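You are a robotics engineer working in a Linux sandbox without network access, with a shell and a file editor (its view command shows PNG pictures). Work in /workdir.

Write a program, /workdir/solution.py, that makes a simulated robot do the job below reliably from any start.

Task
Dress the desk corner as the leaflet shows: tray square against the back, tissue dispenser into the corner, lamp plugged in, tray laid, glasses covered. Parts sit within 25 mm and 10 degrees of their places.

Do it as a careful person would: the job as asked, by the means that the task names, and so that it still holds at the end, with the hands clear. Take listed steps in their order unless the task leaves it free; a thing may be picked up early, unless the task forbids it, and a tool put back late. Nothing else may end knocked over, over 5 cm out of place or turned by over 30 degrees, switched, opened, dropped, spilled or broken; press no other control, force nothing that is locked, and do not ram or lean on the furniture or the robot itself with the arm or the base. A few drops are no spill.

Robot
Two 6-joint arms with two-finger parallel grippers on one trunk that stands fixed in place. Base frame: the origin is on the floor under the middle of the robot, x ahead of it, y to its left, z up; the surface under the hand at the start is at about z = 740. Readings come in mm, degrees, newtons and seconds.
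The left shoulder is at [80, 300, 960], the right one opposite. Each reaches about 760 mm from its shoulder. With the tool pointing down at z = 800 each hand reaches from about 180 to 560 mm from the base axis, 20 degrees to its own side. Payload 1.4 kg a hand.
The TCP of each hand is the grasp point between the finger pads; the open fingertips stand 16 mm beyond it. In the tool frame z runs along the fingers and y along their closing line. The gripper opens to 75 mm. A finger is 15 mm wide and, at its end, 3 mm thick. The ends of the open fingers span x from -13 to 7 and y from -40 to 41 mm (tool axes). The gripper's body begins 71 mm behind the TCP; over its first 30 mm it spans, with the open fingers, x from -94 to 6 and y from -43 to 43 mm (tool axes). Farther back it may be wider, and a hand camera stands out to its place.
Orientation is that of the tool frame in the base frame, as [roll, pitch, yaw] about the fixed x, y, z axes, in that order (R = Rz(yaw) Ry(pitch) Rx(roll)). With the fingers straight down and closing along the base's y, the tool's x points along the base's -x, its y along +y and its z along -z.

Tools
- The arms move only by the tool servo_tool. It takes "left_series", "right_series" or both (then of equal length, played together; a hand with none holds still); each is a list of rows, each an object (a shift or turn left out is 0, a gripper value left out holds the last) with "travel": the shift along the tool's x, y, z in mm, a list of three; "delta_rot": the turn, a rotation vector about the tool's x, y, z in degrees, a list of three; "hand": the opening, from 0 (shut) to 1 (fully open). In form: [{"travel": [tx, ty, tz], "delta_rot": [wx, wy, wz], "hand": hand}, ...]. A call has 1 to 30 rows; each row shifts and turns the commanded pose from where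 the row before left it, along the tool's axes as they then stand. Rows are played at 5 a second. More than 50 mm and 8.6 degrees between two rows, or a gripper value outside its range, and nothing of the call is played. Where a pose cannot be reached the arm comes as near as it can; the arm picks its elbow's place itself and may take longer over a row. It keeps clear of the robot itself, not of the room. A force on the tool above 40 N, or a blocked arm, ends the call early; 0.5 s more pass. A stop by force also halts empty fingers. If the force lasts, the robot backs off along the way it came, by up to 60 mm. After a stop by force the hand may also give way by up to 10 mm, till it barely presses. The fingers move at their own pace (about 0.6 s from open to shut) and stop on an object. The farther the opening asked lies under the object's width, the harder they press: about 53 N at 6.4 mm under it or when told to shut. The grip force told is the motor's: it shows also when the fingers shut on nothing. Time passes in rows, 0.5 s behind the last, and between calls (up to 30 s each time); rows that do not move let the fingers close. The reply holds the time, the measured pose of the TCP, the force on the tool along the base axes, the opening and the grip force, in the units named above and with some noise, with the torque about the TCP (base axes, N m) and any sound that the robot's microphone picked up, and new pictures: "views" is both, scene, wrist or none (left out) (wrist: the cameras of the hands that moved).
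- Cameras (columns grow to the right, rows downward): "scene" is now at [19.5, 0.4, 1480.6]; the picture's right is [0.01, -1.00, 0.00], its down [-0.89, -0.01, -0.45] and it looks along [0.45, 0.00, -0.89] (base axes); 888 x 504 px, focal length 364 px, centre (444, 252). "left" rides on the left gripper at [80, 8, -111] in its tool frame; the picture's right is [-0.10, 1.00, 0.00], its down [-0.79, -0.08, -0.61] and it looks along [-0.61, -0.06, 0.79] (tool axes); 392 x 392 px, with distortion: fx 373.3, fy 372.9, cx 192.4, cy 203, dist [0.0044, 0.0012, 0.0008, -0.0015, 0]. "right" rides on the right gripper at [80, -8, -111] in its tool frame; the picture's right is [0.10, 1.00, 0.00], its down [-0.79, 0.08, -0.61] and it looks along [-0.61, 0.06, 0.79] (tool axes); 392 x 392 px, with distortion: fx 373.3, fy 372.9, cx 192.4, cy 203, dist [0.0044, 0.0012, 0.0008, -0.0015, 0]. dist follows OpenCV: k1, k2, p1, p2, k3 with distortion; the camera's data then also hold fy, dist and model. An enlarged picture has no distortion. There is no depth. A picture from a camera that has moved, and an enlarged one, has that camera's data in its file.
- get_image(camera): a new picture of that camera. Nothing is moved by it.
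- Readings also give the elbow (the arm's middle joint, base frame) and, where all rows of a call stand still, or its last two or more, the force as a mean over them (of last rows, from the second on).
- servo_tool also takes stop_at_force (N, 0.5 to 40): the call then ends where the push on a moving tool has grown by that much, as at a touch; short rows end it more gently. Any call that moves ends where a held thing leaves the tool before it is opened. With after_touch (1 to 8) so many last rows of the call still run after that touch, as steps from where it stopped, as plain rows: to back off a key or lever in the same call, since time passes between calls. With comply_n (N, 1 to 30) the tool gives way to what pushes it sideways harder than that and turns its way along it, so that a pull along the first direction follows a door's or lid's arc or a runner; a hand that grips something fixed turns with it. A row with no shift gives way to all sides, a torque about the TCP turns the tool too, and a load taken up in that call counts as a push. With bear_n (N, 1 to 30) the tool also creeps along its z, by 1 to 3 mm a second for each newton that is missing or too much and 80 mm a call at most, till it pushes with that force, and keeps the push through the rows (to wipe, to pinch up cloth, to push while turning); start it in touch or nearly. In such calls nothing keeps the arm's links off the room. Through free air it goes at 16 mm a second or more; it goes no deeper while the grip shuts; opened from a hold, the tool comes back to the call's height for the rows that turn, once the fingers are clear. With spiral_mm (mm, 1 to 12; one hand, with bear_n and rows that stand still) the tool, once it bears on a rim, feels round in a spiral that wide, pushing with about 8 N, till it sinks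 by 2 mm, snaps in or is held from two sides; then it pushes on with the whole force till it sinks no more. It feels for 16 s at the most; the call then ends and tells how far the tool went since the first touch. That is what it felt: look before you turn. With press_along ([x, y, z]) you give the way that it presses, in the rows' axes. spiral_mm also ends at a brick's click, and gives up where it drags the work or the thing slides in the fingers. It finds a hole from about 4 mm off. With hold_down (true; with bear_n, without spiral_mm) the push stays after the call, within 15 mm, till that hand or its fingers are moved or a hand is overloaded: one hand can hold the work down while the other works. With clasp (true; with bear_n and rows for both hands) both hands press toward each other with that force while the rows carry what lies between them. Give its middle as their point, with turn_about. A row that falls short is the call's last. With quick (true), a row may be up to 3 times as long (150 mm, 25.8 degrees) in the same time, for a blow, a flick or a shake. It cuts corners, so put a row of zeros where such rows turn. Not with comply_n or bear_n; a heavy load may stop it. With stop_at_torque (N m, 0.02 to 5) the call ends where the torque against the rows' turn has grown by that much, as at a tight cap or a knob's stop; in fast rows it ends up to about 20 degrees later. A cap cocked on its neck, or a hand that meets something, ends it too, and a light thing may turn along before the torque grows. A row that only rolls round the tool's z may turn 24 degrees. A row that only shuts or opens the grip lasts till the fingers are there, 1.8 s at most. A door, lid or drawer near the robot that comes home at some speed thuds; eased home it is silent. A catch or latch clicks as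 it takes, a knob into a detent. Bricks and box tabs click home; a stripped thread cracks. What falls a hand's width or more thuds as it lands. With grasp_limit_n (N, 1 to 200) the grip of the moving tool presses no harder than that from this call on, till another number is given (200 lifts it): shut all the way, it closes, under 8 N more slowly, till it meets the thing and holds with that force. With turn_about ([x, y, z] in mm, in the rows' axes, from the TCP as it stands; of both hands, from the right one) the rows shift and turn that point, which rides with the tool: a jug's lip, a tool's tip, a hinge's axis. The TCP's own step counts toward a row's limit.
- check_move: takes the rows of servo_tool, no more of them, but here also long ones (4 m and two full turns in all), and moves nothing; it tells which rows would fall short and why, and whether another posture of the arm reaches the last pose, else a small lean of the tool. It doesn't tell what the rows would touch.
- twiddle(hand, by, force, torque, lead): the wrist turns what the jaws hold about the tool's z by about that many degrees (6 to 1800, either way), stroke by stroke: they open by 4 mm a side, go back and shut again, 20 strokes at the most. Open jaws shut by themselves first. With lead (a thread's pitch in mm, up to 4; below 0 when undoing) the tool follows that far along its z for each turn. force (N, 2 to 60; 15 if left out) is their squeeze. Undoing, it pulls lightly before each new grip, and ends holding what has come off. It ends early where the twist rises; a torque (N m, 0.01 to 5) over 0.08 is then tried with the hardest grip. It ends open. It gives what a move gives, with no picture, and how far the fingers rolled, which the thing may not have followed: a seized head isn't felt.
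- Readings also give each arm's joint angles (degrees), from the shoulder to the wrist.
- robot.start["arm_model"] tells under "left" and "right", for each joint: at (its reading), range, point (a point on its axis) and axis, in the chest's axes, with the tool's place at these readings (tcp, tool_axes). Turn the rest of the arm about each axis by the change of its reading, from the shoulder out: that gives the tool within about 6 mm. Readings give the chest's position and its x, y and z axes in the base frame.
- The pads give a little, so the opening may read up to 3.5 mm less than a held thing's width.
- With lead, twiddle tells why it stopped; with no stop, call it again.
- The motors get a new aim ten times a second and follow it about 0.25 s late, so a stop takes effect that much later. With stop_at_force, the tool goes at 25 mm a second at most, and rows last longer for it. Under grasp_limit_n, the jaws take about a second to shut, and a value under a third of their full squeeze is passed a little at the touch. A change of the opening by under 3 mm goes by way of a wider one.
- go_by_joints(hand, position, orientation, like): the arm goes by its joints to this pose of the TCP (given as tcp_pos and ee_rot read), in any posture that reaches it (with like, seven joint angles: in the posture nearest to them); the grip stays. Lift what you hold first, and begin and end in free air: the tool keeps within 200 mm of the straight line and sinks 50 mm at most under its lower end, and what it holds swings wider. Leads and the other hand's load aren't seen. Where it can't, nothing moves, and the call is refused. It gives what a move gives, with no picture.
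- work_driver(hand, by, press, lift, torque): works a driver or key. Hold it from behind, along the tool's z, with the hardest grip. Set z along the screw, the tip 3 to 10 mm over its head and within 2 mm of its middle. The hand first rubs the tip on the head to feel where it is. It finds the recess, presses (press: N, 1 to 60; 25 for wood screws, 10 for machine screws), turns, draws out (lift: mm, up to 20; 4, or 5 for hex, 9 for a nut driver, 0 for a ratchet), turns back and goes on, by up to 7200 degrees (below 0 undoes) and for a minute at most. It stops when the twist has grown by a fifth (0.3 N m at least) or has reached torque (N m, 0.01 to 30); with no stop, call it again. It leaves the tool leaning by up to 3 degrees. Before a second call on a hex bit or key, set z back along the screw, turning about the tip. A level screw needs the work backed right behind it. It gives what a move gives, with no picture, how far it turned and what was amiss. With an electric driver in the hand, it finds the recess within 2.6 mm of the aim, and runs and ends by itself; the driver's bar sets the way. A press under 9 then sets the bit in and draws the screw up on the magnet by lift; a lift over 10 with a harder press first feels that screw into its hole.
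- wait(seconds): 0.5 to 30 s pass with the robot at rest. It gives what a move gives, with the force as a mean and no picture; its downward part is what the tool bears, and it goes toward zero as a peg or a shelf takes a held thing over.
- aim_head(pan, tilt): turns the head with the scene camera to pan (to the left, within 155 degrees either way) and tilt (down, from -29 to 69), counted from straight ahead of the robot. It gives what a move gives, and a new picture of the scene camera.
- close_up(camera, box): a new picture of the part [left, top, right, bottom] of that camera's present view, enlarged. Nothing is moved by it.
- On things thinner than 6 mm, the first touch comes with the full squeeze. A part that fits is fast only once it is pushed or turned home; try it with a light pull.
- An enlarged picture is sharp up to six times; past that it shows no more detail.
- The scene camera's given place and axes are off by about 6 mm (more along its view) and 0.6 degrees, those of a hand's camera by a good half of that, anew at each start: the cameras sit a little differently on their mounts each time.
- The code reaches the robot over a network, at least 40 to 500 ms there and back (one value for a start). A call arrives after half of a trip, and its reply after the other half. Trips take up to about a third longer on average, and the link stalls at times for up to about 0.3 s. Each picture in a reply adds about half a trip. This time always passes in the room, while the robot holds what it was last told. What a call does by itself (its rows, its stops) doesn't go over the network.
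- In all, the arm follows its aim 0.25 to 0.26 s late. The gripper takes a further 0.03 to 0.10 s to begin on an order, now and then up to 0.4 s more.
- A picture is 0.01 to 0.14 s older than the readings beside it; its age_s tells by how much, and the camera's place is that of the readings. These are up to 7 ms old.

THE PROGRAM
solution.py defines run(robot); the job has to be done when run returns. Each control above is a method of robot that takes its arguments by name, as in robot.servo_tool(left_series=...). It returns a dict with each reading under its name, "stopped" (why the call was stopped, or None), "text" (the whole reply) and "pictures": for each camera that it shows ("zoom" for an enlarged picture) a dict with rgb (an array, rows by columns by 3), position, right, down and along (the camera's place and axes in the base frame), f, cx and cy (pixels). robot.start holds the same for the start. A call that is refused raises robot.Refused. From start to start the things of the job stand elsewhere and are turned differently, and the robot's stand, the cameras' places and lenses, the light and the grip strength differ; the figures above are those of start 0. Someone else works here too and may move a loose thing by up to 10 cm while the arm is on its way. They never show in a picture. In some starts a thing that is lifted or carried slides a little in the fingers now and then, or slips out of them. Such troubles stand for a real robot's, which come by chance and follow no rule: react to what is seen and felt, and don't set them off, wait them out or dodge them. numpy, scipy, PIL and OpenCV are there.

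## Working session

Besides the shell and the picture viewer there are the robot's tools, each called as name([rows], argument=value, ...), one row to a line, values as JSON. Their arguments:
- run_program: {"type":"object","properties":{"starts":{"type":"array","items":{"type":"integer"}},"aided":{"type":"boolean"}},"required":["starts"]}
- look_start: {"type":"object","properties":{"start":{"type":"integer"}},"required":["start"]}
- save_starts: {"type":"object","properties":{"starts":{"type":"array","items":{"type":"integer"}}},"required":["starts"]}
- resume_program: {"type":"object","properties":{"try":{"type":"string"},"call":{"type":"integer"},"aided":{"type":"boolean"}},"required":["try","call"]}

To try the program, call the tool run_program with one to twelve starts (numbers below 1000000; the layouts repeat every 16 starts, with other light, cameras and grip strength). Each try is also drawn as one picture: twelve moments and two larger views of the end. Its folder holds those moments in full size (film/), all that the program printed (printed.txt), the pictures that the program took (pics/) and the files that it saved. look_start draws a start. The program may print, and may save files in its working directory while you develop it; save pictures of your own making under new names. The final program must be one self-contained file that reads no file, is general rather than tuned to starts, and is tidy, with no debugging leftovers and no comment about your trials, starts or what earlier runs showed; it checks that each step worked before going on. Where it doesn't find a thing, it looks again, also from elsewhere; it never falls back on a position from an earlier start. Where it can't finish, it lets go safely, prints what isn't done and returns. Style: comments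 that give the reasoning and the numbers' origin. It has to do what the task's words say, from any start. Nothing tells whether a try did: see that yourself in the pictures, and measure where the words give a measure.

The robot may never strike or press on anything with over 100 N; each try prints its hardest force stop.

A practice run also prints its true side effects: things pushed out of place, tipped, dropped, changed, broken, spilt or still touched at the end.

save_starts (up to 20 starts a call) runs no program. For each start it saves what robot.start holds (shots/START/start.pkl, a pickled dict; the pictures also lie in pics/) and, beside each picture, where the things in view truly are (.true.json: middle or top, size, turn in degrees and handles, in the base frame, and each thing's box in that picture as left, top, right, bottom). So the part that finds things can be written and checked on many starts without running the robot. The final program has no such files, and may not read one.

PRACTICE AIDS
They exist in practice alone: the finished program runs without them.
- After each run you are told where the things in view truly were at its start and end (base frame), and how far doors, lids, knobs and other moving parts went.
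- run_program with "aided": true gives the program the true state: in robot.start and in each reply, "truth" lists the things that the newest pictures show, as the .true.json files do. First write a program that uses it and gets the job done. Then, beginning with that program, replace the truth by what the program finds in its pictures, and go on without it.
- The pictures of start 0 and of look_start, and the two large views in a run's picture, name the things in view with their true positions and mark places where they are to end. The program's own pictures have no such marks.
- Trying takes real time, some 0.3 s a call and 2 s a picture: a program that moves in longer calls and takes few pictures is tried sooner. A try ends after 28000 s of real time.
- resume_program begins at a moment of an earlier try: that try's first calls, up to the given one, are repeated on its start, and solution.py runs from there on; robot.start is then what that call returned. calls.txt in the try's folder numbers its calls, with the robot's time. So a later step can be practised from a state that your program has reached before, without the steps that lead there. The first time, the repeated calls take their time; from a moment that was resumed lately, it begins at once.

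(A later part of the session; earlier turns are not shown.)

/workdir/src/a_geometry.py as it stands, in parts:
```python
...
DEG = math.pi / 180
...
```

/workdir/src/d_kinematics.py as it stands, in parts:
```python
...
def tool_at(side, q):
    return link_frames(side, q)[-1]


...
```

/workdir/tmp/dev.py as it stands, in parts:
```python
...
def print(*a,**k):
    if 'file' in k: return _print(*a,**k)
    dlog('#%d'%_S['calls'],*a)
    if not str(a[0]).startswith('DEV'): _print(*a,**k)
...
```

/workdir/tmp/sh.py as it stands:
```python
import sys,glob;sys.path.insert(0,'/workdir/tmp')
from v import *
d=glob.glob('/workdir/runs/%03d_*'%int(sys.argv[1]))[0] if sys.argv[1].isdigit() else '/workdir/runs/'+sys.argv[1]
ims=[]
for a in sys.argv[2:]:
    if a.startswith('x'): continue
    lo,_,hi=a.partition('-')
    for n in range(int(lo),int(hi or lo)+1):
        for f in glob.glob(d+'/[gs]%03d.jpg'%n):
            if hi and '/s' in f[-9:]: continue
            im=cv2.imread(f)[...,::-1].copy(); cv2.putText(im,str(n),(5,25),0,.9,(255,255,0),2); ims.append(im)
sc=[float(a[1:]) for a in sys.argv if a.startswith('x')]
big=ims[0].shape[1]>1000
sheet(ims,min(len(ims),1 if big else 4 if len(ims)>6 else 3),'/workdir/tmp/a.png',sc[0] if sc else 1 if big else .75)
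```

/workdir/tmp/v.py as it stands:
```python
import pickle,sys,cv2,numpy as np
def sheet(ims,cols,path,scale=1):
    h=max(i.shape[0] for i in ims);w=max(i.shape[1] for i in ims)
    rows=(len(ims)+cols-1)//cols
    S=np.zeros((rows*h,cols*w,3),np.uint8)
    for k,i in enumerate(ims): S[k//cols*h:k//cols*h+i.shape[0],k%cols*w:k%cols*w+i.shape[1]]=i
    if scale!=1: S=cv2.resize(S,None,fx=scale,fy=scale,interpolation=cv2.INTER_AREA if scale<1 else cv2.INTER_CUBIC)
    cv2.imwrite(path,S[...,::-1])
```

```bash
cd /workdir && grep -n "was not caught" -B6 -A3 runs/055_start69/dev.txt | cut -c1-230; echo; grep -n "lies under" -B7 -A8 runs/055_start72/dev.txt | cut -c1-230; echo; grep -n "does not go" -B16 -A5 runs/055_start74/dev.txt | cut -c1-200
```

```text
51-#127 g031 l [292. 408. 868.] d [ 0.  -0.1 -0.9] [ 0.1  0.1 -0. ] n165 sh0.96 u0.7 lam:0.9/1.0/0.9(-0,-0,-0,0d tilt90) rem:0.5/0.9/0.7(-0,-0,1,0d)
52-#133 s032 tra(8,-2,-0,-0d) tis(-0,-1,0,-0d) bot(0,-2,0) bot(1,-3,1) lam(0,-1,-0,-1d tilt90) cov(0,-2,1) cov(0,-3,1) rem(-0,-1,1,-0d) tum(1,-2,-0) tum(1,-3,0)
53-#133 DEV move left tissue dispenser 3.6 [446.6 324.3 740. ] True 8
54-#137 g033 l [383. 245. 902.] d [-1.4 -0.2 -0.5] [-0.  -0.  -0.3] n103 sh0.90 u1.8 des:1.0/1.0/0.3 tra:0.1/0.3/0.2X(8,-2,-0,-0d) tis:0.9/1.0/0.5(-1,-2,0,-0d)
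55-#139 g034 l [398. 241. 854.] d [-0.1 -0.6 -0. ] [-0.1  0.   0. ] n73 sh0.87 u0.9 tis:0.9/1.0/0.4(-0,-2,0,0d)
56-#144 DEV took tissue dispenser 74.8 [-0.3  0.9  0.2]
57:#144 the tissue dispenser was not caught
58-#154 seek 1 0.3s tis?(1,-2,0,0d)
59-#154 s035 tra(8,-2,-0,-0d) tis(1,-2,0,0d) bot(0,-2,0) bot(1,-3,1) lam(-0,-1,-0,0d tilt90) cov(0,-2,1) cov(0,-3,1) rem(-0,-1,0,-0d) tum(1,-2,-0) tum(1,-3,0)
60-#154 DEV move left tissue dispenser 6.1 [446.6 324.3 740. ] True 11

58-#179 g034 r [ 410. -322.  893.] d [ 0.  -1.4  1. ] [ 0.1 -0.   0. ] n200 sh0.89 u1.6 des:0.0/0.2/0.0X bot:0.2/1.0/1.0(-1,-2,0) bot:0.7/1.0/0.4(1,-3,0) tum:0.6/0.8/0.7(0,-3,0)
59-#181 g035 r [ 447. -322.  858.] d [ 0.5 -0.4  0.3] [-0.   0.1  0.1] n196 sh0.82 u1.1 bot:-0.4/0.8/1.0(-1,-2,1) bot:0.4/0.9/0.3(1,-3,0) tum:0.7/0.9/0.5(1,-3,0)
60-#184 DEV took bottle 47.9 [-1.  -0.   0.2]
61-#186 g036 r [ 487. -322.  863.] d [-0.4  0.6  1. ] [ 0.1  0.  -0. ] n92 sh0.84 u1.5 *bot:-0.3/0.7/0.9(1,-2,-2) bot:-0.2/0.8/0.6(0,-3,0) tum:0.5/0.9/0.2(1,-3,0)
62-#189 g037 r [491. 137. 870.] d [-0.6 -1.3 -1.3] [-0.1 -0.2  0.3] n45 sh1.00 u1.6 *bot:-0.2/0.4/0.6X(-0,-2,8 tilt1) tis:0.5/1.0/0.3(-1,-2,-0,-0d)
63-#195 DEV put bottle [ 5.9 -0.9  8.1  0.1 -1.2  0. ]
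64-#196 g038 r [495. 141. 841.] d [-0.6  0.7 -0.5] [ 0.   0.1 -0. ] n53 sh0.96 u1.1 *bot:-0.4/0.4/0.9X(0,-2,8 tilt1) tis:0.5/1.0/0.3(-1,-2,-0,-0d)
65:#196 something lies under the bottle
66-#199 g039 r [247. 238. 866.] d [ 0.3 -0.7  0. ] [0.2 0.1 0.1] n40 sh1.00 u1.2 *bot:-0.4/0.8/0.9(-2,-2,-0 tilt1) tis:1.0/1.0/0.1(-1,-2,-0,-0d) rem:0.9/1.0/0.2(0,-2,1,-0d)
67-#202 DEV put bottle [-0.6  0.9  0.2  0.1  0.2  0. ]
68-#206 g040 r [265. 164. 903.] d [0.5 0.4 0. ] [-0.1 -0.1 -0. ] n102 sh0.91 u1.3 tis:0.9/1.0/0.3(-1,-2,-0,-0d) bot:0.0/0.8/0.9(0,-2,1) rem:1.0/1.0/0.2(0,-2,1,-0d)
69-#213 s041 tra(-1,-2,0,-0d) tis(-1,-2,-0,-0d) bot(-0,-1,1) bot(1,-3,0) lam(0,-2,-0,-1d tilt90) cov(0,-3,1) cov(0,-3,1) rem(0,-2,1,-0d) tum(-0,-3,-0) tum(0,-3,0)
70-#213 DEV move left bottle 0.9 [496. 143. 744.] True 4
71-#216 g042 l [211. 227. 890.] d [0.6 0.6 0.2] [0.  0.3 0. ] n201 sh0.98 u1.0 tra:0.9/1.0/0.2(-1,-2,0,-0d) tis:0.7/1.0/0.6(-0,-2,-0,-0d) bot:0.8/0.9/1.0(-1,-1,0)
72-#218 g043 l [226. 236. 860.] d [ 0.5 -0.2  0. ] [ 0.  -0.1  0.1] n179 sh0.97 u1.1 tra:1.0/1.0/0.2(-1,-2,0,-0d) tis:0.7/1.0/0.5(-1,-1,-0,-0d) bot:0.2/0.9/1.0(-1,-1,0)
73-#220 DEV took bottle 48.1 [ 0.3 -0.4 -0.6]

133-#397 g080 r [ 368. -251.  805.] d [-0.3 -0.   0.4] [-0. -0. -0.] n70 sh0.69 u0.6 cov:0.9/0.7/1.0(-1,-3,1)
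134-#402 DEV took cover 59.4 [-1.2  0.4  1. ]
135-#404 g081 r [ 359. -251.  793.] d [-0. -0.  0.] [-0.  0.  0.] n10 sh1.00 u0.2 *cov:0.7/0.9/0.8(-1,-3,0)
136-#408 g082 r [372. 144. 862.] d [-0.5 -0.  -0.9] [-0.1 -0.1  0. ] n70 sh0.81 u1.1 *cov:0.6/0.9/0.9(-1,-3,2 tilt3) tra:1.0/1.0/0.1(-3,-3,0,0d) rem:0.1/0.8/0.7(-1,-4,1,-0d)
137-#410 g083 r [372. 143. 849.] d [-0.2 -0.2 -0.4] [-0. -0. -0.] n68 sh0.81 u0.6 *cov:0.6/0.8/0.9(-0,-3,2 tilt2) tra:1.0/1.0/0.1(-3,-3,0,0d) rem:0.3/0.7/0.5(-2,-4,1,-0d)
138-#414 g084 r [374. 146. 855.] d [-0.8 -0.7 -1.1] [ 0.1 -0.  -0.1] n70 sh0.77 u0.6 *cov:0.6/0.9/0.9(-1,-3,2 tilt2) tra:1.0/1.0/0.1(-3,-3,0,0d) rem:0.3/0.7/0.5X(-2,-4,1,-0d)
139-#420 DEV put cover [-5.3 -7.3 13.4 -2.2  2.  -0. ]
140-#421 g085 r [380. 150. 840.] d [-0.4 -0.7 -0.7] [ 0.1 -0.1 -0. ] n48 sh0.72 u1.6 *cov:0.7/0.9/0.8(1,-3,1 tilt5) tra:1.0/1.0/0.2(-3,-3,0,0d) rem:-0.1/0.6/0.3X(-2,-4,1,-0d)
141-#423 g086 r [374. 143. 848.] d [-0.7 -0.1 -0.2] [-0.1 -0.1 -0.1] n68 sh0.77 u1.1 *cov:0.6/0.9/0.8(1,-3,2 tilt1) tra:1.0/1.0/0.1(-3,-3,0,0d) rem:0.3/0.7/0.5X(-2,-3,1,-0d)
142-#427 g087 r [375. 145. 853.] d [-0.2 -0.1 -0.3] [-0. -0. -0.] n66 sh0.76 u0.8 *cov:0.6/1.0/0.8(0,-3,2 tilt1) tra:1.0/1.0/0.1(-3,-3,0,0d) rem:0.3/0.7/0.5X(-2,-3,1,-0d)
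143-#431 DEV put cover [-4.9 -6.6 14.5 -2.2  1.8 -0.1]
144-#432 g088 r [380. 149. 841.] d [-0.1 -0.1 -0.1] [ 0.  0. -0.] n49 sh0.70 u0.3 *cov:0.7/0.9/0.9(-0,-3,1 tilt5) tra:1.0/1.0/0.2(-3,-3,0,0d) rem:-0.0/0.6/0.3X(-2,-3,1,-0d)
145-#434 g089 r [374. 145. 848.] d [-0.6 -0.1 -0.1] [-0.  -0.1 -0. ] n57 sh0.68 u1.2 *cov:0.4/0.9/0.8(0,-2,1 tilt1) tra:1.0/1.0/0.1(-3,-3,0,0d) rem:0.3/0.5/0.5X(-2,-3,1,-0d)
146-#439 g090 r [374. 146. 852.] d [ 0.4  0.2 -0. ] [-0.1  0.  -0. ] n68 sh0.77 u1.0 *cov:0.6/1.0/0.9(-1,-2,2 tilt4) tra:1.0/1.0/0.1(-3,-3,0,0d) rem:0.3/0.7/0.5X(-2,-3,1,-0d)
147-#445 DEV put cover [-3.6 -5.4 14.7 -1.9  1.9 -0.1]
148-#446 g091 r [376. 148. 834.] d [-4.8  0.8  6.7] [-0.8 -1.3 -0.4] n42 sh0.65 u1.2 *cov:0.5/1.0/0.9(0,-3,0 tilt14) tra:1.0/0.9/0.1(-3,-3,0,0d) rem:-0.1/0.5/0.3X(-2,-3,1,-0d)
149:#446 the cover does not go over the glass
150-#451 g092 r [ 380. -252.  790.] d [ 0.3 -0.2  0.1] [-0.   0.1 -0. ]  *cov:0.6/1.0/0.9(-1,-4,0 tilt1)
151-#456 DEV put cover [-2.8 -0.3  0.2 -0.   0.2 -0.1]
152-#460 g093 r [ 358. -247.  855.] d [-0.5  0.3  0.7] [-0. -0. -0.] n70 sh0.95 u1.0 cov:1.0/1.0/1.0(-1,-2,1)
153-#467 s094 tra(-3,-3,0,0d) tis(-1,-2,-0,-0d) bot(-1,-3,1) bot(-1,-2,1) lam(-1,-2,-0,-0d tilt90) cov(-1,-3,1) cov(-1,-3,1) rem(-1,-3,1,-0d) tum(-1,-3,0) tum(-1,-2,0)
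154-#467 DEV move left cover 4.8 [382.9 147.3 810.6] True 3
```

```bash
cd /workdir && cat > tmp/t74.py <<'E'
import sys,pickle,numpy as np
sys.path.insert(0,'tmp')
from off import *
np.set_printoptions(suppress=True,precision=2,linewidth=200)
run=sys.argv[1]; a,b=map(int,sys.argv[2:4])
M=pickle.load(open(f'runs/{run}/mov.pkl','rb'))
for m in M:
    if a<=m['n']<=b and not m['k'].get('views'):
        print(m['n'],len(m['c']),'pos',tool_at(m['side'],m['q'])[:3,3].round(1),'dc',(m['c'][-1]-m['c0'])/DEG,'dq',(m['q']-m['q0'])/DEG,'c-q',(m['c'][-1]-m['q'])/DEG)
print(m['q']/DEG)
E
python3 tmp/t74.py 055_start74 407 432
```

```text
407 75 pos [368.4 138.8 856.6] dc [  59.05   13.73  -44.42    3.18   22.95 -106.18] dq [  58.98   12.57  -43.31    2.36   23.02 -105.94] c-q [ 0.07  0.99 -1.48  0.91 -0.06 -0.38]
409 5 pos [368.8 137.7 842.7] dc [ 0.16  0.47  2.84 -3.09  1.08  0.71] dq [ 0.11  0.39  2.65 -2.76  0.73  0.17] c-q [ 0.12  1.06 -1.3   0.58  0.29  0.17]
411 2 pos [372.5 139.5 842.3] dc [-0.29  0.43 -0.71 -0.7   0.19  0.  ] dq [-0.28  0.59 -0.99 -0.2   0.05 -0.08] c-q [ 0.09  0.88 -0.98  0.05  0.42  0.24]
412 2 pos [369.5 136.7 840.5] dc [ 0.27 -1.47  1.38  0.22  0.13  0.12] dq [ 0.23 -0.75  1.91 -0.57  0.25  0.12] c-q [ 0.13  0.15 -1.51  0.85  0.31  0.25]
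413 2 pos [371.2 140.3 848.3] dc [ 0.    0.88 -1.66  0.76 -0.58  0.  ] dq [-0.04  0.53 -2.8   1.64 -0.14  0.04] c-q [ 0.17  0.51 -0.37 -0.03 -0.13  0.2 ]
415 4 pos [370.1 137.3 837.8] dc [-0.31  0.14  2.14 -1.48  0.3  -0.01] dq [-0.07  0.09  2.36 -1.75  0.27  0.43] c-q [-0.18  0.66 -0.69  0.35 -0.09 -0.22]
416 2 pos [369.9 138.6 839.6] dc [ 0.    0.13 -0.9   0.51 -0.28 -0.36] dq [ 0.01 -0.12 -0.25  0.15 -0.23 -0.43] c-q [-0.19  0.91 -1.34  0.71 -0.14 -0.16]
417 2 pos [370.7 139.9 839.7] dc [ 0.    0.25 -0.65  0.37  0.    0.34] dq [-0.01  0.56 -1.11  0.39  0.01  0.41] c-q [-0.18  0.6  -0.88  0.69 -0.15 -0.23]
418 2 pos [369.8 135.7 838.7] dc [ 0.   -1.34  1.46  0.    0.   -0.34] dq [-0.15 -0.23  0.56  0.67 -0.15 -0.47] c-q [-0.03 -0.51  0.01  0.02  0.   -0.09]
419 9 pos [376.3 144.6 834.2] dc [ 0.35  1.85  2.91 -4.56  0.36  0.38] dq [ 0.39 -0.35  2.9  -5.89  2.32  0.31] c-q [-0.07  1.69  0.02  1.34 -1.96 -0.02]
420 7 pos [376.9 144.4 833.1] dc [-0.33  0.61 -0.1   0.49 -1.26 -0.27] dq [-0.21 -0.04  0.13 -0.16 -0.53 -0.27] c-q [-0.2   2.34 -0.21  2.   -2.69 -0.02]
422 10 pos [370.8 137.2 841.4] dc [-0.55 -1.2  -5.3   5.66 -0.84 -0.36] dq [-0.63  0.8  -4.99  7.31 -3.32 -0.13] c-q [-0.11  0.34 -0.51  0.35 -0.2  -0.25]
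424 2 pos [370.8 136.9 841. ] dc [ 0.   -1.11  1.05 -1.    0.49 -0.13] dq [-0.   -0.51  1.05 -0.77  0.08 -0.07] c-q [-0.12 -0.45 -0.21 -0.11  0.19 -0.36]
425 2 pos [371.1 138.3 845. ] dc [ 0.    0.   -0.37  0.    0.   -0.06] dq [ 0.04 -0.88  0.86 -0.7   0.02 -0.47] c-q [-0.16  0.42 -1.45  0.6   0.17  0.05]
426 2 pos [372.1 138.5 846.7] dc [ 0.    0.89 -1.26  0.74  0.    0.48] dq [-0.09 -0.09 -0.2  -0.   -0.01  0.31] c-q [-0.07  1.4  -2.51  1.34  0.18  0.22]
428 5 pos [370.5 136.7 839.1] dc [-0.23  0.19  1.43 -0.58 -1.04 -0.86] dq [-0.08  0.36  0.77 -0.39 -0.55 -0.21] c-q [-0.22  1.24 -1.86  1.15 -0.31 -0.42]
429 2 pos [371.1 138.1 840. ] dc [-0.04  0.7  -1.71  1.03 -0.11 -0.27] dq [ 0.    0.59 -1.36  0.83 -0.01 -0.46] c-q [-0.26  1.34 -2.2   1.35 -0.41 -0.23]
430 10 pos [378.4 143.1 835.5] dc [ 0.05  0.05  5.13 -5.12  0.1   0.58] dq [-0.03 -0.33  2.49 -4.67  1.63  0.35] c-q [-0.18  1.72  0.45  0.91 -1.93  0.  ]
431 7 pos [377.2 143.  834.3] dc [ 0.01  0.61  0.23  0.5  -0.82 -0.28] dq [ 0.03 -0.18  0.5  -0.24 -0.31 -0.11] c-q [-0.2   2.51  0.18  1.65 -2.44 -0.16]
[-120.18  -10.02   95.62   79.7    -0.22   -0.07]
```

```bash
cd /workdir && python3 - <<'E'
import glob,re,numpy as np
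from collections import defaultdict
S=defaultdict(list)
for f in sorted(glob.glob('runs/05[0145]_*/dev.txt')):
    for l in open(f):
        m=re.match(r'#\d+ DEV put (.*) \[(.*)\]',l)
        if m:
            v=np.array(m[2].split(),float); S[m[1]].append(v)
            if v[2]>4: print(f[5:16],l.strip())
for k,v in S.items():
    v=np.array(v); print(k,len(v),np.percentile(np.hypot(v[:,0],v[:,1]),[50,90,99]).round(1))
E
```

```text
051_start40 #378 DEV put cover [-3.2  0.9 14.7  0.2  2.1 -0.1]
051_start41 #380 DEV put tumbler [ 3.6 -0.8  4.9 -0.  -0.7 -0.1]
054_start59 #355 DEV put tumbler [ 1.4 -0.1  6.1  0.1 -0.5 -0. ]
054_start65 #313 DEV put tumbler [ 3.   0.5  6.   0.1 -0.6 -0.1]
055_start72 #195 DEV put bottle [ 5.9 -0.9  8.1  0.1 -1.2  0. ]
055_start74 #420 DEV put cover [-5.3 -7.3 13.4 -2.2  2.  -0. ]
055_start74 #431 DEV put cover [-4.9 -6.6 14.5 -2.2  1.8 -0.1]
055_start74 #445 DEV put cover [-3.6 -5.4 14.7 -1.9  1.9 -0.1]
tissue dispenser 42 [1.3 3.5 5.4]
lamp 15 [1.  1.7 1.8]
bottle 80 [1.1 2.1 5.7]
remote 59 [0.8 1.7 2.4]
tumbler 76 [1.1 2.2 3.2]
cover 77 [0.8 1.9 8.4]
```

run_program(starts=[79,80,81,82,83,84,85,86,87,88,89,90], aided=true)

```text
start 79: the program ran to its end; ended at 757 s after 388 calls; force stops 0; side effects: none; picture: runs/056_start79/film.png
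truly, at the start (base frame, mm): guest tray middle [441.0, 1.0, 749.0], turned 91.0 degrees; tissue dispenser middle [428.0, 278.0, 769.0], turned -176.0 degrees; mini water bottle middle [541.0, -280.0, 808.0], turned -20.0 degrees; small tumbler middle [404.0, -518.0, 781.0], turned -113.0 degrees; glass cover middle [351.0, -252.0, 748.0], turned -92.0 degrees; mini water bottle middle [449.0, -408.0, 808.0], turned -8.0 degrees; small tumbler middle [443.0, -266.0, 781.0], turned -171.0 degrees; glass cover middle [322.0, -333.0, 748.0], turned 4.0 degrees; television handset middle [512.0, 483.0, 749.0], turned -109.0 degrees; plug-in lamp middle [330.0, 453.0, 771.0], turned -91.0 degrees
truly, at the end (base frame, mm): guest tray middle [476.0, -8.0, 749.0], turned 90.0 degrees; tissue dispenser middle [496.0, 326.0, 769.0], turned -180.0 degrees; mini water bottle middle [546.0, -114.0, 812.0], turned -32.0 degrees; small tumbler middle [430.0, 97.0, 785.0], turned -38.0 degrees; glass cover middle [427.0, -114.0, 820.0], turned -92.0 degrees; mini water bottle middle [545.0, 95.0, 812.0], turned 37.0 degrees; small tumbler middle [428.0, -115.0, 785.0], turned -158.0 degrees; glass cover middle [430.0, 96.0, 820.0], turned -125.0 degrees; television handset middle [461.0, -12.0, 753.0], turned -90.0 degrees; plug-in lamp middle [587.0, -10.0, 825.0], turned -91.0 degrees
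The desk corner is dressed.
calls 388 cpu 62

start 80: the program ran to its end; ended at 865 s after 426 calls; force stops 0; side effects: none; picture: runs/056_start80/film.png
truly, at the start (base frame, mm): guest tray middle [341.0, -30.0, 749.0], turned -98.0 degrees; tissue dispenser middle [357.0, 267.0, 769.0], turned -20.0 degrees; mini water bottle middle [403.0, -491.0, 808.0], turned 53.0 degrees; small tumbler middle [394.0, -308.0, 781.0], turned 101.0 degrees; glass cover middle [225.0, -278.0, 748.0], turned 73.0 degrees; mini water bottle middle [516.0, -370.0, 808.0], turned 84.0 degrees; small tumbler middle [257.0, -481.0, 781.0], turned -46.0 degrees; glass cover middle [234.0, -374.0, 748.0], turned 99.0 degrees; television handset middle [337.0, 576.0, 749.0], turned 86.0 degrees; plug-in lamp middle [289.0, 450.0, 771.0], turned -121.0 degrees
truly, at the end (base frame, mm): guest tray middle [376.0, -3.0, 749.0], turned -90.0 degrees; tissue dispenser middle [396.0, 326.0, 769.0], turned 0.0 degrees; mini water bottle middle [447.0, 96.0, 812.0], turned 113.0 degrees; small tumbler middle [329.0, 96.0, 785.0], turned 176.0 degrees; glass cover middle [328.0, -114.0, 820.0], turned 148.0 degrees; mini water bottle middle [448.0, -114.0, 812.0], turned 84.0 degrees; small tumbler middle [328.0, -114.0, 785.0], turned 74.0 degrees; glass cover middle [329.0, 96.0, 820.0], turned -65.0 degrees; television handset middle [360.0, -8.0, 753.0], turned -90.0 degrees; plug-in lamp middle [487.0, -10.0, 825.0], turned -89.0 degrees
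The desk corner is dressed.
calls 426 cpu 73

start 81: the program ran to its end; ended at 930 s after 451 calls; force stops 0; side effects: none; picture: runs/056_start81/film.png
truly, at the start (base frame, mm): guest tray middle [329.0, 82.0, 749.0], turned 77.0 degrees; tissue dispenser middle [328.0, 354.0, 769.0], turned 174.0 degrees; mini water bottle middle [547.0, -167.0, 808.0], turned -162.0 degrees; small tumbler middle [484.0, -360.0, 781.0], turned -23.0 degrees; glass cover middle [264.0, -205.0, 748.0], turned 120.0 degrees; mini water bottle middle [456.0, -213.0, 808.0], turned 37.0 degrees; small tumbler middle [358.0, -207.0, 781.0], turned -69.0 degrees; glass cover middle [347.0, -339.0, 748.0], turned 10.0 degrees; plug-in lamp middle [321.0, 588.0, 771.0], turned -122.0 degrees; leaflet middle [730.0, -298.0, 873.0], turned -91.0 degrees
truly, at the end (base frame, mm): guest tray middle [376.0, 94.0, 749.0], turned 90.0 degrees; tissue dispenser middle [396.0, 426.0, 769.0], turned 180.0 degrees; mini water bottle middle [446.0, -13.0, 812.0], turned 138.0 degrees; small tumbler middle [331.0, -13.0, 785.0], turned 69.0 degrees; glass cover middle [328.0, 196.0, 820.0], turned 19.0 degrees; mini water bottle middle [448.0, 195.0, 812.0], turned 82.0 degrees; small tumbler middle [329.0, 196.0, 785.0], turned -19.0 degrees; glass cover middle [331.0, -14.0, 820.0], turned 85.0 degrees; television handset middle [359.0, 90.0, 753.0], turned -90.0 degrees; plug-in lamp middle [488.0, 90.0, 825.0], turned -89.0 degrees
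the left arm stopped: stopped in row 20 (left hand): the held thing left the tool; the commanded pose is now the measured one
The desk corner is dressed.
calls 451 cpu 78

start 82: the program ran to its end; ended at 904 s after 434 calls; force stops 0; side effects: none; picture: runs/056_start82/film.png
truly, at the start (base frame, mm): guest tray middle [475.0, -84.0, 749.0], turned -90.0 degrees; tissue dispenser middle [414.0, 235.0, 769.0], turned -4.0 degrees; mini water bottle middle [505.0, -332.0, 808.0], turned -167.0 degrees; small tumbler middle [605.0, -335.0, 781.0], turned 15.0 degrees; glass cover middle [341.0, -356.0, 748.0], turned -116.0 degrees; mini water bottle middle [527.0, -410.0, 808.0], turned 176.0 degrees; small tumbler middle [416.0, -456.0, 781.0], turned 76.0 degrees; glass cover middle [321.0, -480.0, 748.0], turned -172.0 degrees; television handset middle [421.0, 514.0, 749.0], turned -59.0 degrees; plug-in lamp middle [421.0, 354.0, 771.0], turned -92.0 degrees
truly, at the end (base frame, mm): guest tray middle [476.0, -58.0, 749.0], turned -90.0 degrees; tissue dispenser middle [496.0, 276.0, 769.0], turned 0.0 degrees; mini water bottle middle [548.0, 47.0, 812.0], turned -107.0 degrees; small tumbler middle [434.0, -162.0, 785.0], turned -30.0 degrees; glass cover middle [430.0, 45.0, 820.0], turned -56.0 degrees; mini water bottle middle [549.0, -164.0, 812.0], turned -170.0 degrees; small tumbler middle [431.0, 46.0, 785.0], turned 121.0 degrees; glass cover middle [435.0, -162.0, 820.0], turned -126.0 degrees; television handset middle [459.0, -60.0, 753.0], turned -90.0 degrees; plug-in lamp middle [588.0, -60.0, 825.0], turned -90.0 degrees
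the tissue dispenser is not where it was
The desk corner is dressed.
calls 434 cpu 67

start 83: the program ran to its end; ended at 869 s after 414 calls; force stops 0; side effects: none; picture: runs/056_start83/film.png
truly, at the start (base frame, mm): guest tray middle [391.0, -9.0, 749.0], turned -95.0 degrees; tissue dispenser middle [359.0, 296.0, 769.0], turned -31.0 degrees; mini water bottle middle [421.0, -245.0, 808.0], turned -174.0 degrees; small tumbler middle [377.0, -492.0, 781.0], turned 132.0 degrees; glass cover middle [281.0, -263.0, 748.0], turned 105.0 degrees; mini water bottle middle [504.0, -350.0, 808.0], turned -107.0 degrees; small tumbler middle [384.0, -408.0, 781.0], turned -176.0 degrees; glass cover middle [291.0, -394.0, 748.0], turned -94.0 degrees; television handset middle [419.0, 492.0, 749.0], turned -49.0 degrees; plug-in lamp middle [279.0, 452.0, 771.0], turned -105.0 degrees
truly, at the end (base frame, mm): guest tray middle [426.0, -7.0, 749.0], turned -90.0 degrees; tissue dispenser middle [446.0, 324.0, 769.0], turned 0.0 degrees; mini water bottle middle [497.0, -116.0, 812.0], turned -174.0 degrees; small tumbler middle [379.0, -115.0, 785.0], turned 174.0 degrees; glass cover middle [378.0, -115.0, 820.0], turned 105.0 degrees; mini water bottle middle [497.0, 98.0, 812.0], turned -62.0 degrees; small tumbler middle [380.0, 96.0, 785.0], turned -101.0 degrees; glass cover middle [380.0, 96.0, 820.0], turned -124.0 degrees; television handset middle [411.0, -8.0, 753.0], turned -90.0 degrees; plug-in lamp middle [537.0, -10.0, 825.0], turned -89.0 degrees
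the tumbler is not where it was
The desk corner is dressed.
calls 414 cpu 62

start 84: the program ran to its end; ended at 1099 s after 444 calls; force stops 0; side effects: none; picture: runs/056_start84/film.png
truly, at the start (base frame, mm): guest tray middle [369.0, 161.0, 749.0], turned -88.0 degrees; tissue dispenser middle [274.0, 507.0, 769.0], turned 172.0 degrees; mini water bottle middle [308.0, -186.0, 808.0], turned 62.0 degrees; small tumbler middle [509.0, -61.0, 781.0], turned -14.0 degrees; glass cover middle [241.0, -72.0, 748.0], turned -87.0 degrees; mini water bottle middle [503.0, -201.0, 808.0], turned -132.0 degrees; small tumbler middle [409.0, -125.0, 781.0], turned -47.0 degrees; glass cover middle [209.0, -188.0, 748.0], turned -4.0 degrees; leaflet middle [691.0, -192.0, 873.0], turned -93.0 degrees
truly, at the end (base frame, mm): guest tray middle [373.0, 188.0, 749.0], turned -91.0 degrees; tissue dispenser middle [396.0, 526.0, 769.0], turned 180.0 degrees; mini water bottle middle [448.0, 294.0, 812.0], turned 122.0 degrees; small tumbler middle [330.0, 86.0, 785.0], turned -29.0 degrees; glass cover middle [329.0, 296.0, 820.0], turned 18.0 degrees; mini water bottle middle [449.0, 87.0, 812.0], turned -117.0 degrees; small tumbler middle [329.0, 294.0, 785.0], turned 0.0 degrees; glass cover middle [331.0, 86.0, 820.0], turned 130.0 degrees; television handset middle [359.0, 190.0, 753.0], turned -90.0 degrees; plug-in lamp middle [487.0, 190.0, 825.0], turned -90.0 degrees
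The desk corner is dressed.
calls 444 cpu 86

start 85: the program ran to its end; ended at 1040 s after 474 calls; force stops 0; side effects: none; picture: runs/056_start85/film.png
truly, at the start (base frame, mm): guest tray middle [388.0, -51.0, 749.0], turned -3.0 degrees; tissue dispenser middle [415.0, 240.0, 769.0], turned 168.0 degrees; mini water bottle middle [425.0, -257.0, 808.0], turned 17.0 degrees; small tumbler middle [353.0, -365.0, 781.0], turned -23.0 degrees; glass cover middle [305.0, -270.0, 748.0], turned -161.0 degrees; mini water bottle middle [535.0, -365.0, 808.0], turned -100.0 degrees; small tumbler middle [537.0, -462.0, 781.0], turned 3.0 degrees; glass cover middle [262.0, -389.0, 748.0], turned 87.0 degrees; television handset middle [490.0, 545.0, 749.0], turned -117.0 degrees; plug-in lamp middle [352.0, 396.0, 771.0], turned -67.0 degrees
truly, at the end (base frame, mm): guest tray middle [426.0, -11.0, 749.0], turned -90.0 degrees; tissue dispenser middle [446.0, 326.0, 769.0], turned 180.0 degrees; mini water bottle middle [497.0, -115.0, 812.0], turned 18.0 degrees; small tumbler middle [380.0, 95.0, 785.0], turned 37.0 degrees; glass cover middle [380.0, -115.0, 820.0], turned -146.0 degrees; mini water bottle middle [497.0, 97.0, 812.0], turned -55.0 degrees; small tumbler middle [380.0, -116.0, 785.0], turned 33.0 degrees; glass cover middle [380.0, 95.0, 820.0], turned 58.0 degrees; television handset middle [411.0, -8.0, 753.0], turned -90.0 degrees; plug-in lamp middle [538.0, -10.0, 825.0], turned -89.0 degrees
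the fingers met something on the way to the tissue dispenser
The desk corner is dressed.
calls 474 cpu 74

start 86: the program ran to its end; ended at 906 s after 459 calls; force stops 0; side effects: none; picture: runs/056_start86/film.png
truly, at the start (base frame, mm): guest tray middle [491.0, -58.0, 749.0], turned -104.0 degrees; tissue dispenser middle [500.0, 226.0, 769.0], turned -11.0 degrees; mini water bottle middle [532.0, -463.0, 808.0], turned 178.0 degrees; small tumbler middle [525.0, -297.0, 781.0], turned -76.0 degrees; glass cover middle [395.0, -378.0, 748.0], turned -109.0 degrees; mini water bottle middle [623.0, -414.0, 808.0], turned 161.0 degrees; small tumbler middle [514.0, -386.0, 781.0], turned -178.0 degrees; glass cover middle [512.0, -546.0, 748.0], turned 72.0 degrees; television handset middle [521.0, 469.0, 749.0], turned 127.0 degrees; plug-in lamp middle [383.0, 421.0, 771.0], turned -100.0 degrees
truly, at the end (base frame, mm): guest tray middle [526.0, -58.0, 749.0], turned -90.0 degrees; tissue dispenser middle [546.0, 276.0, 769.0], turned 0.0 degrees; mini water bottle middle [597.0, 46.0, 812.0], turned -107.0 degrees; small tumbler middle [479.0, 46.0, 785.0], turned -76.0 degrees; glass cover middle [479.0, 47.0, 820.0], turned 147.0 degrees; mini water bottle middle [597.0, -164.0, 812.0], turned -170.0 degrees; small tumbler middle [478.0, -165.0, 785.0], turned -148.0 degrees; glass cover middle [478.0, -164.0, 820.0], turned 118.0 degrees; television handset middle [509.0, -60.0, 753.0], turned -90.0 degrees; plug-in lamp middle [637.0, -60.0, 825.0], turned -91.0 degrees
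The desk corner is dressed.
calls 459 cpu 71

start 87: the program ran to its end; ended at 1028 s after 408 calls; force stops 0; side effects: none; picture: runs/056_start87/film.png
truly, at the start (base frame, mm): guest tray middle [461.0, -4.0, 749.0], turned -86.0 degrees; tissue dispenser middle [410.0, 266.0, 769.0], turned -6.0 degrees; mini water bottle middle [422.0, -263.0, 808.0], turned -46.0 degrees; small tumbler middle [572.0, -278.0, 781.0], turned -147.0 degrees; glass cover middle [320.0, -305.0, 748.0], turned -116.0 degrees; mini water bottle middle [450.0, -479.0, 808.0], turned -89.0 degrees; small tumbler middle [464.0, -402.0, 781.0], turned -76.0 degrees; glass cover middle [315.0, -436.0, 748.0], turned 176.0 degrees; television handset middle [456.0, 550.0, 749.0], turned -76.0 degrees; plug-in lamp middle [337.0, 451.0, 771.0], turned -90.0 degrees
truly, at the end (base frame, mm): guest tray middle [476.0, -10.0, 749.0], turned -90.0 degrees; tissue dispenser middle [496.0, 324.0, 769.0], turned 0.0 degrees; mini water bottle middle [548.0, 95.0, 812.0], turned -16.0 degrees; small tumbler middle [430.0, -115.0, 785.0], turned -132.0 degrees; glass cover middle [429.0, -115.0, 820.0], turned -101.0 degrees; mini water bottle middle [548.0, -114.0, 812.0], turned -29.0 degrees; small tumbler middle [433.0, 96.0, 785.0], turned -5.0 degrees; glass cover middle [432.0, 96.0, 820.0], turned -93.0 degrees; television handset middle [462.0, -11.0, 753.0], turned -90.0 degrees; plug-in lamp middle [587.0, -10.0, 825.0], turned -89.0 degrees
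the right arm stopped: stopped in row 7 (right hand): the held thing left the tool; the commanded pose is now the measured one
The desk corner is dressed.
calls 408 cpu 110

start 88: the program ran to its end; ended at 966 s after 452 calls; force stops 0; side effects: none; picture: runs/056_start88/film.png
truly, at the start (base frame, mm): guest tray middle [403.0, 30.0, 749.0], turned 83.0 degrees; tissue dispenser middle [363.0, 349.0, 769.0], turned -3.0 degrees; mini water bottle middle [540.0, -239.0, 808.0], turned -99.0 degrees; small tumbler middle [370.0, -202.0, 781.0], turned -115.0 degrees; glass cover middle [381.0, -328.0, 748.0], turned -81.0 degrees; mini water bottle middle [490.0, -321.0, 808.0], turned -152.0 degrees; small tumbler middle [549.0, -430.0, 781.0], turned -10.0 degrees; glass cover middle [399.0, -421.0, 748.0], turned -4.0 degrees; television handset middle [410.0, 529.0, 749.0], turned 65.0 degrees; plug-in lamp middle [241.0, 492.0, 771.0], turned -90.0 degrees
truly, at the end (base frame, mm): guest tray middle [426.0, 42.0, 749.0], turned 90.0 degrees; tissue dispenser middle [446.0, 375.0, 769.0], turned 0.0 degrees; mini water bottle middle [498.0, -64.0, 812.0], turned -104.0 degrees; small tumbler middle [379.0, -65.0, 785.0], turned -69.0 degrees; glass cover middle [384.0, 152.0, 820.0], turned -164.0 degrees; mini water bottle middle [496.0, 145.0, 812.0], turned -107.0 degrees; small tumbler middle [383.0, 151.0, 785.0], turned 65.0 degrees; glass cover middle [379.0, -65.0, 820.0], turned 71.0 degrees; television handset middle [411.0, 40.0, 753.0], turned -90.0 degrees; plug-in lamp middle [538.0, 40.0, 825.0], turned -90.0 degrees
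The desk corner is dressed.
calls 452 cpu 71

start 89: the program ran to its end; ended at 1104 s after 492 calls; force stops 0; side effects: none; picture: runs/056_start89/film.png
truly, at the start (base frame, mm): guest tray middle [328.0, 58.0, 749.0], turned 8.0 degrees; tissue dispenser middle [312.0, 349.0, 769.0], turned 38.0 degrees; mini water bottle middle [283.0, -262.0, 808.0], turned -1.0 degrees; small tumbler middle [365.0, -261.0, 781.0], turned 97.0 degrees; glass cover middle [300.0, -172.0, 748.0], turned -126.0 degrees; mini water bottle middle [408.0, -149.0, 808.0], turned 120.0 degrees; small tumbler middle [257.0, -397.0, 781.0], turned -66.0 degrees; glass cover middle [210.0, -306.0, 748.0], turned -177.0 degrees; television handset middle [431.0, 547.0, 749.0], turned 102.0 degrees; leaflet middle [691.0, -256.0, 873.0], turned -86.0 degrees
truly, at the end (base frame, mm): guest tray middle [376.0, 87.0, 749.0], turned 90.0 degrees; tissue dispenser middle [396.0, 426.0, 769.0], turned 0.0 degrees; mini water bottle middle [447.0, -12.0, 812.0], turned -31.0 degrees; small tumbler middle [331.0, 201.0, 785.0], turned 142.0 degrees; glass cover middle [330.0, 201.0, 820.0], turned -21.0 degrees; mini water bottle middle [449.0, 195.0, 812.0], turned 151.0 degrees; small tumbler middle [332.0, -14.0, 785.0], turned 40.0 degrees; glass cover middle [330.0, -14.0, 820.0], turned -57.0 degrees; television handset middle [361.0, 91.0, 753.0], turned -90.0 degrees; plug-in lamp middle [488.0, 90.0, 825.0], turned -90.0 degrees
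The desk corner is dressed.
calls 492 cpu 83

start 90: the program ran to its end; ended at 925 s after 434 calls; force stops 0; side effects: none; picture: runs/056_start90/film.png
truly, at the start (base frame, mm): guest tray middle [412.0, 54.0, 749.0], turned -93.0 degrees; tissue dispenser middle [367.0, 330.0, 769.0], turned 172.0 degrees; mini water bottle middle [486.0, -287.0, 808.0], turned -25.0 degrees; small tumbler middle [519.0, -420.0, 781.0], turned -9.0 degrees; glass cover middle [257.0, -202.0, 748.0], turned 139.0 degrees; mini water bottle middle [381.0, -426.0, 808.0], turned -75.0 degrees; small tumbler middle [294.0, -431.0, 781.0], turned 17.0 degrees; glass cover middle [358.0, -249.0, 748.0], turned -179.0 degrees; television handset middle [550.0, 540.0, 749.0], turned 88.0 degrees; plug-in lamp middle [338.0, 495.0, 771.0], turned -52.0 degrees; leaflet middle [743.0, -370.0, 873.0], turned -101.0 degrees
truly, at the end (base frame, mm): guest tray middle [426.0, 41.0, 749.0], turned -90.0 degrees; tissue dispenser middle [445.0, 375.0, 769.0], turned -180.0 degrees; mini water bottle middle [498.0, -63.0, 812.0], turned -25.0 degrees; small tumbler middle [378.0, 146.0, 785.0], turned 65.0 degrees; glass cover middle [381.0, -63.0, 820.0], turned 139.0 degrees; mini water bottle middle [496.0, 148.0, 812.0], turned -15.0 degrees; small tumbler middle [381.0, -63.0, 785.0], turned 122.0 degrees; glass cover middle [379.0, 145.0, 820.0], turned -13.0 degrees; television handset middle [409.0, 40.0, 753.0], turned -90.0 degrees; plug-in lamp middle [538.0, 40.0, 825.0], turned -90.0 degrees
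The desk corner is dressed.
calls 434 cpu 77
```

```bash
cd /workdir && grep -n "fingers met" -B4 -A8 runs/056_start85/dev.txt | cut -c1-200; echo; grep -n "fingers met" -B4 runs/054_start57/dev.txt | cut -c1-200; echo; grep "DEV tray\|DEV slide" runs/056_start84/dev.txt runs/055_start68/dev.txt | cut -c1-150;  grep -m3 " s0" runs/056_start84/dev.txt | cut -c1-80; grep -h "DEV took tissue" runs/05[456]*/dev.txt | cut -d' ' -f6- | tr '\n' ' '
```

```text
52-#141 s032 tra(5,-0,-0,-0d) tis(-0,-0,0,-0d) bot(1,-1,1) bot(2,-3,1) lam(-0,-1,-0,0d tilt90) cov(1,-1,1) cov(1,-2,1) rem(0,-1,0,-0d) tum(1,-1,-0) tum(3,-3,0)
53-#141 DEV move left tissue dispenser 3.6 [446.7 325.2 740. ] True 9
54-#145 g033 l [366. 251. 893.] d [-0.9  0.4 -0.3] [-0.3  0.  -0.2] n133 sh0.88 u1.6 des:1.0/0.9/0.4 tra:0.2/0.2/0.2X(5,-0,-0,-0d) tis:1.0/1.0/0.6(-0,-1,0,0d)
55-#147 g034 l [388. 245. 849.] d [-0.2 -0.1  0.2] [-0.1  0.  -0. ] n85 sh0.92 u0.7 des:1.0/1.0/0.2 tis:1.0/1.0/0.5(-0,-1,0,0d)
56:#151 the fingers met something on the way to the tissue dispenser
57-#161 s035 tra(5,-0,-0,-0d) tis(0,-1,0,-0d) bot(1,-1,1) bot(2,-3,1) lam(-0,-1,-0,0d tilt90) cov(1,-1,1) cov(1,-2,1) rem(0,-1,0,-0d) tum(1,-2,-0) tum(3,-3,0)
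58-#161 DEV move left tissue dispenser 3.6 [446.7 325.2 740. ] True 8
59-#165 g036 l [383. 245. 900.] d [-0.8 -0.3 -0.2] [-0.1 -0.  -0.2] n102 sh0.90 u1.1 des:1.0/1.0/0.3 tra:0.2/0.4/0.2X(5,-0,-0,-0d) tis:0.9/1.0/0.5(0,-1,0,0d)
60-#167 g037 l [399. 241. 853.] d [-0.1 -0.  -0.1] [-0.1  0.  -0. ] n71 sh0.90 u0.8 tra:-0.2/0.5/0.1X(5,-0,-0,-0d) tis:0.9/1.0/0.4(0,-1,0,0d)
61-#169 DEV took tissue dispenser 28.8 [-0.   0.1  0.2]
62-#171 g038 l [418. 237. 841.] d [-0.6  0.7 -0.4] [-0.1 -0.2 -0.1] n7 sh0.98 u0.6 *tis:1.0/1.0/0.3(-0,-1,1,0d tilt1)
63-#173 g039 l [435. 311. 838.] d [-1.3 -0.2  0.3] [ 0.  -0.4 -0. ]  *tis:0.6/0.9/0.3(-0,-2,1,0d tilt1)
64-#179 DEV put tissue dispenser [ 0.5  1.5  0.1  0.1 -0.  -0.4]

16-#56 seek 3 0.3s rem!(0,2,0,-0d)
17-#56 DEV move left tissue dispenser 1.6 [375.1 700.3 740. ] False 4
18-#59 g011 l [261. 309. 882.] d [-0.6 -0.3  0.6] [ 0.   0.2 -0.1] n110 sh1.00 u1.0 tis:1.0/1.0/0.6(0,0,-0,0d) rem:0.9/1.0/0.3(1,1,0,-0d)
19-#61 g012 l [285. 328. 842.] d [ 0.3 -0.4  0.1] [0.1 0.2 0.1] n92 sh0.99 u1.2 tis:1.0/1.0/0.5(0,1,-0,0d) rem:0.9/1.0/0.3(1,1,0,-0d)
20:#65 the fingers met something on the way to the tissue dispenser

runs/056_start84/dev.txt:#72 DEV slide left 31 63 [ -0.7 159.5  24.5]
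runs/056_start84/dev.txt:#84 DEV tray [ 2.2 -1.1] [ 0.  -0.7  0.   0.1] (3,-1,0,0d)
runs/056_start84/dev.txt:#86 DEV tray [-1.2 -2.6] [ 0.5 -1.   0.8  0.2] (3,-2,0,-1d)
runs/056_start84/dev.txt:#87 DEV tray [ 9.8 -2.4] (14,-2,0,3d)
runs/055_start68/dev.txt:#74 DEV slide left 31 63 [ -0.7 159.5  24.5]
runs/055_start68/dev.txt:#84 DEV tray [ 1.1 -0.4] [ 1.1 -0.4 -0.1  0.1] (4,-0,0,-0d)
runs/055_start68/dev.txt:#86 DEV tray [ 2.3 -2.4] [ 1.  -0.9  0.8  0.2] (5,-0,0,-0d)
runs/055_start68/dev.txt:#87 DEV tray [11.8 -3.4] (14,-0,0,3d)
#46 s007 tra(0,-1,-0,0d) tis(-0,-1,0,0d) bot(-0,-3,1) bot(0,-3,1) lam(-0,-2,-0,-
#98 s024 tra(3,-2,-0,-1d) tis(-0,-1,0,0d) bot(-0,-3,1) bot(0,-3,1) lam(-0,-2,-0,
#128 s030 tra(0,-2,-0,-0d) tis(-0,-2,-0,-0d) bot(-0,-3,1) bot(0,-3,1) lam(-0,-2,
28.7 [-0.7 -0.3  0.6] 28.9 [-0.9 -0.   1. ] 28.8 [-0.7 -0.6  1.8] 29.2 [ 3.4 -0.5  0.4] 28.8 [-0.8  0.   0.5] 28.8 [-0.5  0.3  0.7] 28.8 [-0.5  0.3  0.6] 28.8 [-0.7  0.1  0.3] 28.8 [-2.  -1.   1.6] 28.8 [-0.3 -0.4  0.6] 28.6 [-0.8 -0.2  0.4] 28.8 [-0.1 -0.3  0.2] 28.9 [-0.9 -0.3  0.7] 28.6 [-0.3 -0.4  0.2] 28.8 [-0.8  0.2  0.5] 74.8 [-0.3  0.9  0.2] 28.7 [ 3.  -0.3 -0.4] 28.8 [ 0.4 -0.4  1. ] 28.9 [-1.4 -0.4  0.5] 28.7 [-0.2  0.5  0.3] 28.9 [2.8 2.  0.5] 28.9 [-1.1 -0.7  0.6] 28.8 [-0.2 -0.3  0.5] 28.7 [-0.6  0.5  0.7] 28.7 [ 0.5 -0.1  0.3] 28.8 [-0.9  0.2  0.2] 28.8 [-1.1  0.1  1.2] 28.8 [-0.9 -0.   0.4] 28.6 [-1.9  0.   0.3] 28.6 [ 0.4 -0.   0.2] 28.8 [-2.1  0.1  1.5] 28.8 [-2.1 -0.5  0.9] 28.8 [0.6 0.2 0.6] 28.8 [-0.   0.1  0.2] 28.9 [-0.8  0.   1.5] 28.6 [-0.9  0.   0.1] 28.7 [-0.8 -0.   0.5] 28.8 [1.7 0.3 1.2] 28.8 [ 1.5 -0.4  1. ] 28.8 [-0.1 -0.2  0.8] 
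```

```bash
cd /workdir && python3 tmp/t74.py 056_start85 146 153 | head -8; python3 tmp/t74.py 054_start57 60 66 | head -7;  python3 tmp/t74.py 055_start69 138 145 | head -7; python3 tmp/t74.py 056_start84 85 90 | head -5; python3 tmp/sh.py 056_start85 33 34 37 38
```

```text
146 6 pos [389.6 241.1 854.9] dc [-0.19  9.04 -0.2  -9.04  0.42  0.05] dq [-0.21  9.01  0.43 -9.03  0.3   0.09] c-q [-0.14  0.28 -0.26 -0.46  0.08  0.06]
148 9 pos [413.  234.8 813. ] dc [-0.12  9.77 -1.84 -7.99  0.25 -0.31] dq [-0.22  9.4  -1.81 -7.78  0.04 -0.22] c-q [-0.03  0.65 -0.29 -0.67  0.28 -0.04]
149 2 pos [413.4 236.3 812.7] dc [ 0.29  0.3  -0.16 -0.52  0.    0.23] dq [ 0.3   0.13 -0.13  0.1   0.15  0.19] c-q [-0.04  0.82 -0.31 -1.3   0.13  0.  ]
150 2 pos [413.4 234.9 812.3] dc [-0.27  0.17  0.   -0.63 -0.42 -0.24] dq [-0.27  0.24 -0.27  0.23 -0.16 -0.16] c-q [-0.04  0.75 -0.04 -2.16 -0.12 -0.07]
151 2 pos [421.5 234.8 814.6] dc [ 0.27 -1.15  0.42 -0.86  0.    0.24] dq [ 0.2  -0.44  0.4  -2.27 -0.05  0.06] c-q [ 0.03  0.04 -0.03 -0.74 -0.07  0.11]
152 3 pos [421.4 235.  814.4] dc [-0.05  0.08 -0.06  0.65 -0.16 -0.  ] dq [ 0.03  0.    0.05 -0.06  0.01  0.03] c-q [-0.04  0.13 -0.14 -0.04 -0.24  0.08]
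153 1 pos [421.4 235.  814.4] dc [0. 0. 0. 0. 0. 0.] dq [0. 0. 0. 0. 0. 0.] c-q [-0.04  0.13 -0.14 -0.04 -0.24  0.08]
[-120.05   -9.75   95.07   79.99   -0.29    0.05]
60 6 pos [284.2 326.6 838.5] dc [  5.86  11.59   2.13 -14.51   2.25   5.83] dq [  5.07  11.39   2.12 -14.45   1.16   4.87] c-q [ 0.43 -0.1   0.21 -0.11  0.68  0.56]
62 9 pos [307.5 345.5 802.6] dc [  4.36  12.88  -1.02 -13.08   1.22   4.03] dq [  4.41  12.13  -1.   -11.85   1.47   4.2 ] c-q [ 0.35  0.65  0.18 -1.33  0.42  0.37]
63 2 pos [308.9 346.2 802.6] dc [ 0.2   0.42  0.3  -1.17  0.27  0.23] dq [ 0.46  0.14 -0.15 -0.24  0.66  0.58] c-q [ 0.08  0.93  0.63 -2.26  0.03  0.02]
64 2 pos [309.3 345.8 802.2] dc [-0.48  0.28  0.45 -0.92 -0.57 -0.49] dq [-0.17 -0.15  0.38 -0.65 -0.08  0.1 ] c-q [-0.23  1.36  0.71 -2.53 -0.46 -0.56]
65 2 pos [313.9 347.2 802.1] dc [-0.1   0.43  0.07 -0.24 -0.3  -0.44] dq [-0.09  0.28 -0.03 -1.22 -0.51 -0.39] c-q [-0.23  1.52  0.81 -1.55 -0.26 -0.62]
66 3 pos [313.9 347.3 802.2] dc [ 0.06 -1.21 -0.64  1.42  0.06  0.49] dq [ 0.03 -0.03  0.   -0.    0.04  0.13] c-q [-0.2   0.33  0.17 -0.13 -0.24 -0.26]
[-119.9    -9.76   94.89   80.07    0.23    0.1 ]
138 6 pos [399.8 238.9 855.7] dc [-0.11  6.74  1.72 -8.36  0.04  0.  ] dq [-0.18  6.7   2.06 -8.75 -0.03 -0.28] c-q [-0.15  0.62 -0.11 -0.   -0.2   0.11]
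140 9 pos [416.  234.2 806.6] dc [-0.16  8.06 -0.71 -7.64  0.49  0.22] dq [-0.14  8.38 -0.72 -7.37  0.    0.16] c-q [-0.07  0.32 -0.18 -0.22  0.29  0.17]
141 2 pos [420.  233.8 809.5] dc [ 0.3  -0.75 -0.07 -0.06  0.07 -0.  ] dq [ 0.12 -0.15 -0.58  0.03  0.15  0.11] c-q [ 0.12 -0.27  0.33 -0.31  0.21  0.06]
142 2 pos [416.1 235.2 805.4] dc [-0.    0.71  0.5  -0.09 -0.45 -0.32] dq [ 0.05  0.19  0.82 -0.41 -0.15 -0.15] c-q [ 0.07  0.25  0.01  0.02 -0.09 -0.11]
143 2 pos [416.5 233.5 807.4] dc [-0.27 -0.7  -0.47  0.41  0.32  0.  ] dq [-0.2  -0.09 -0.38  0.48  0.1  -0.  ] c-q [ 0.   -0.37 -0.07 -0.04  0.13 -0.11]
144 1 pos [415.8 226.  810.3] dc [0. 0. 0. 0. 0. 0.] dq [-0.37 -0.44 -0.08  0.21  1.69 -0.27] c-q [ 0.37  0.07  0.01 -0.25 -1.56  0.17]
145 3 pos [415.2 225.1 810.3] dc [-0.23  0.08 -0.06  0.16  1.34 -0.02] dq [-0.11 -0.07  0.12 -0.04  0.1  -0.01] c-q [ 0.25  0.23 -0.18 -0.05 -0.32  0.16]
85 5 pos [375.3 348.7 763.8] dc [-0.86  1.63 -3.65 -1.01  0.54 -2.35] dq [-0.23  1.88 -3.36  0.65  0.4  -0.47] c-q [-0.22  0.37 -0.79 -1.22 -1.54 -0.36]
87 9 pos [377. 349. 764.] dc [ 0.38 -0.72 -0.5  -5.08 -0.34 -5.18] dq [ 0.13  0.11 -0.21 -0.24 -0.65 -3.47] c-q [ 0.02 -0.46 -1.08 -6.06 -1.24 -2.08]
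88 6 pos [375.7 348.1 763.5] dc [-0.28  0.39  1.37  6.2   1.11  2.14] dq [-0.09  0.    0.14  0.09  0.19  0.5 ] c-q [-0.16 -0.07  0.15  0.05 -0.31 -0.44]
89 1 pos [375.6 348.1 763.5] dc [0. 0. 0. 0. 0. 0.] dq [ 0.   -0.02  0.03 -0.01  0.    0.  ] c-q [-0.16 -0.06  0.12  0.06 -0.31 -0.44]
90 13 pos [325.4 344.  850.4] dc [  1.2  -22.93   4.4   18.32   0.65   1.47] dq [  0.76 -22.58   4.56  18.26   0.15   0.74] c-q [ 0.29 -0.41 -0.04  0.12  0.19  0.28]
```

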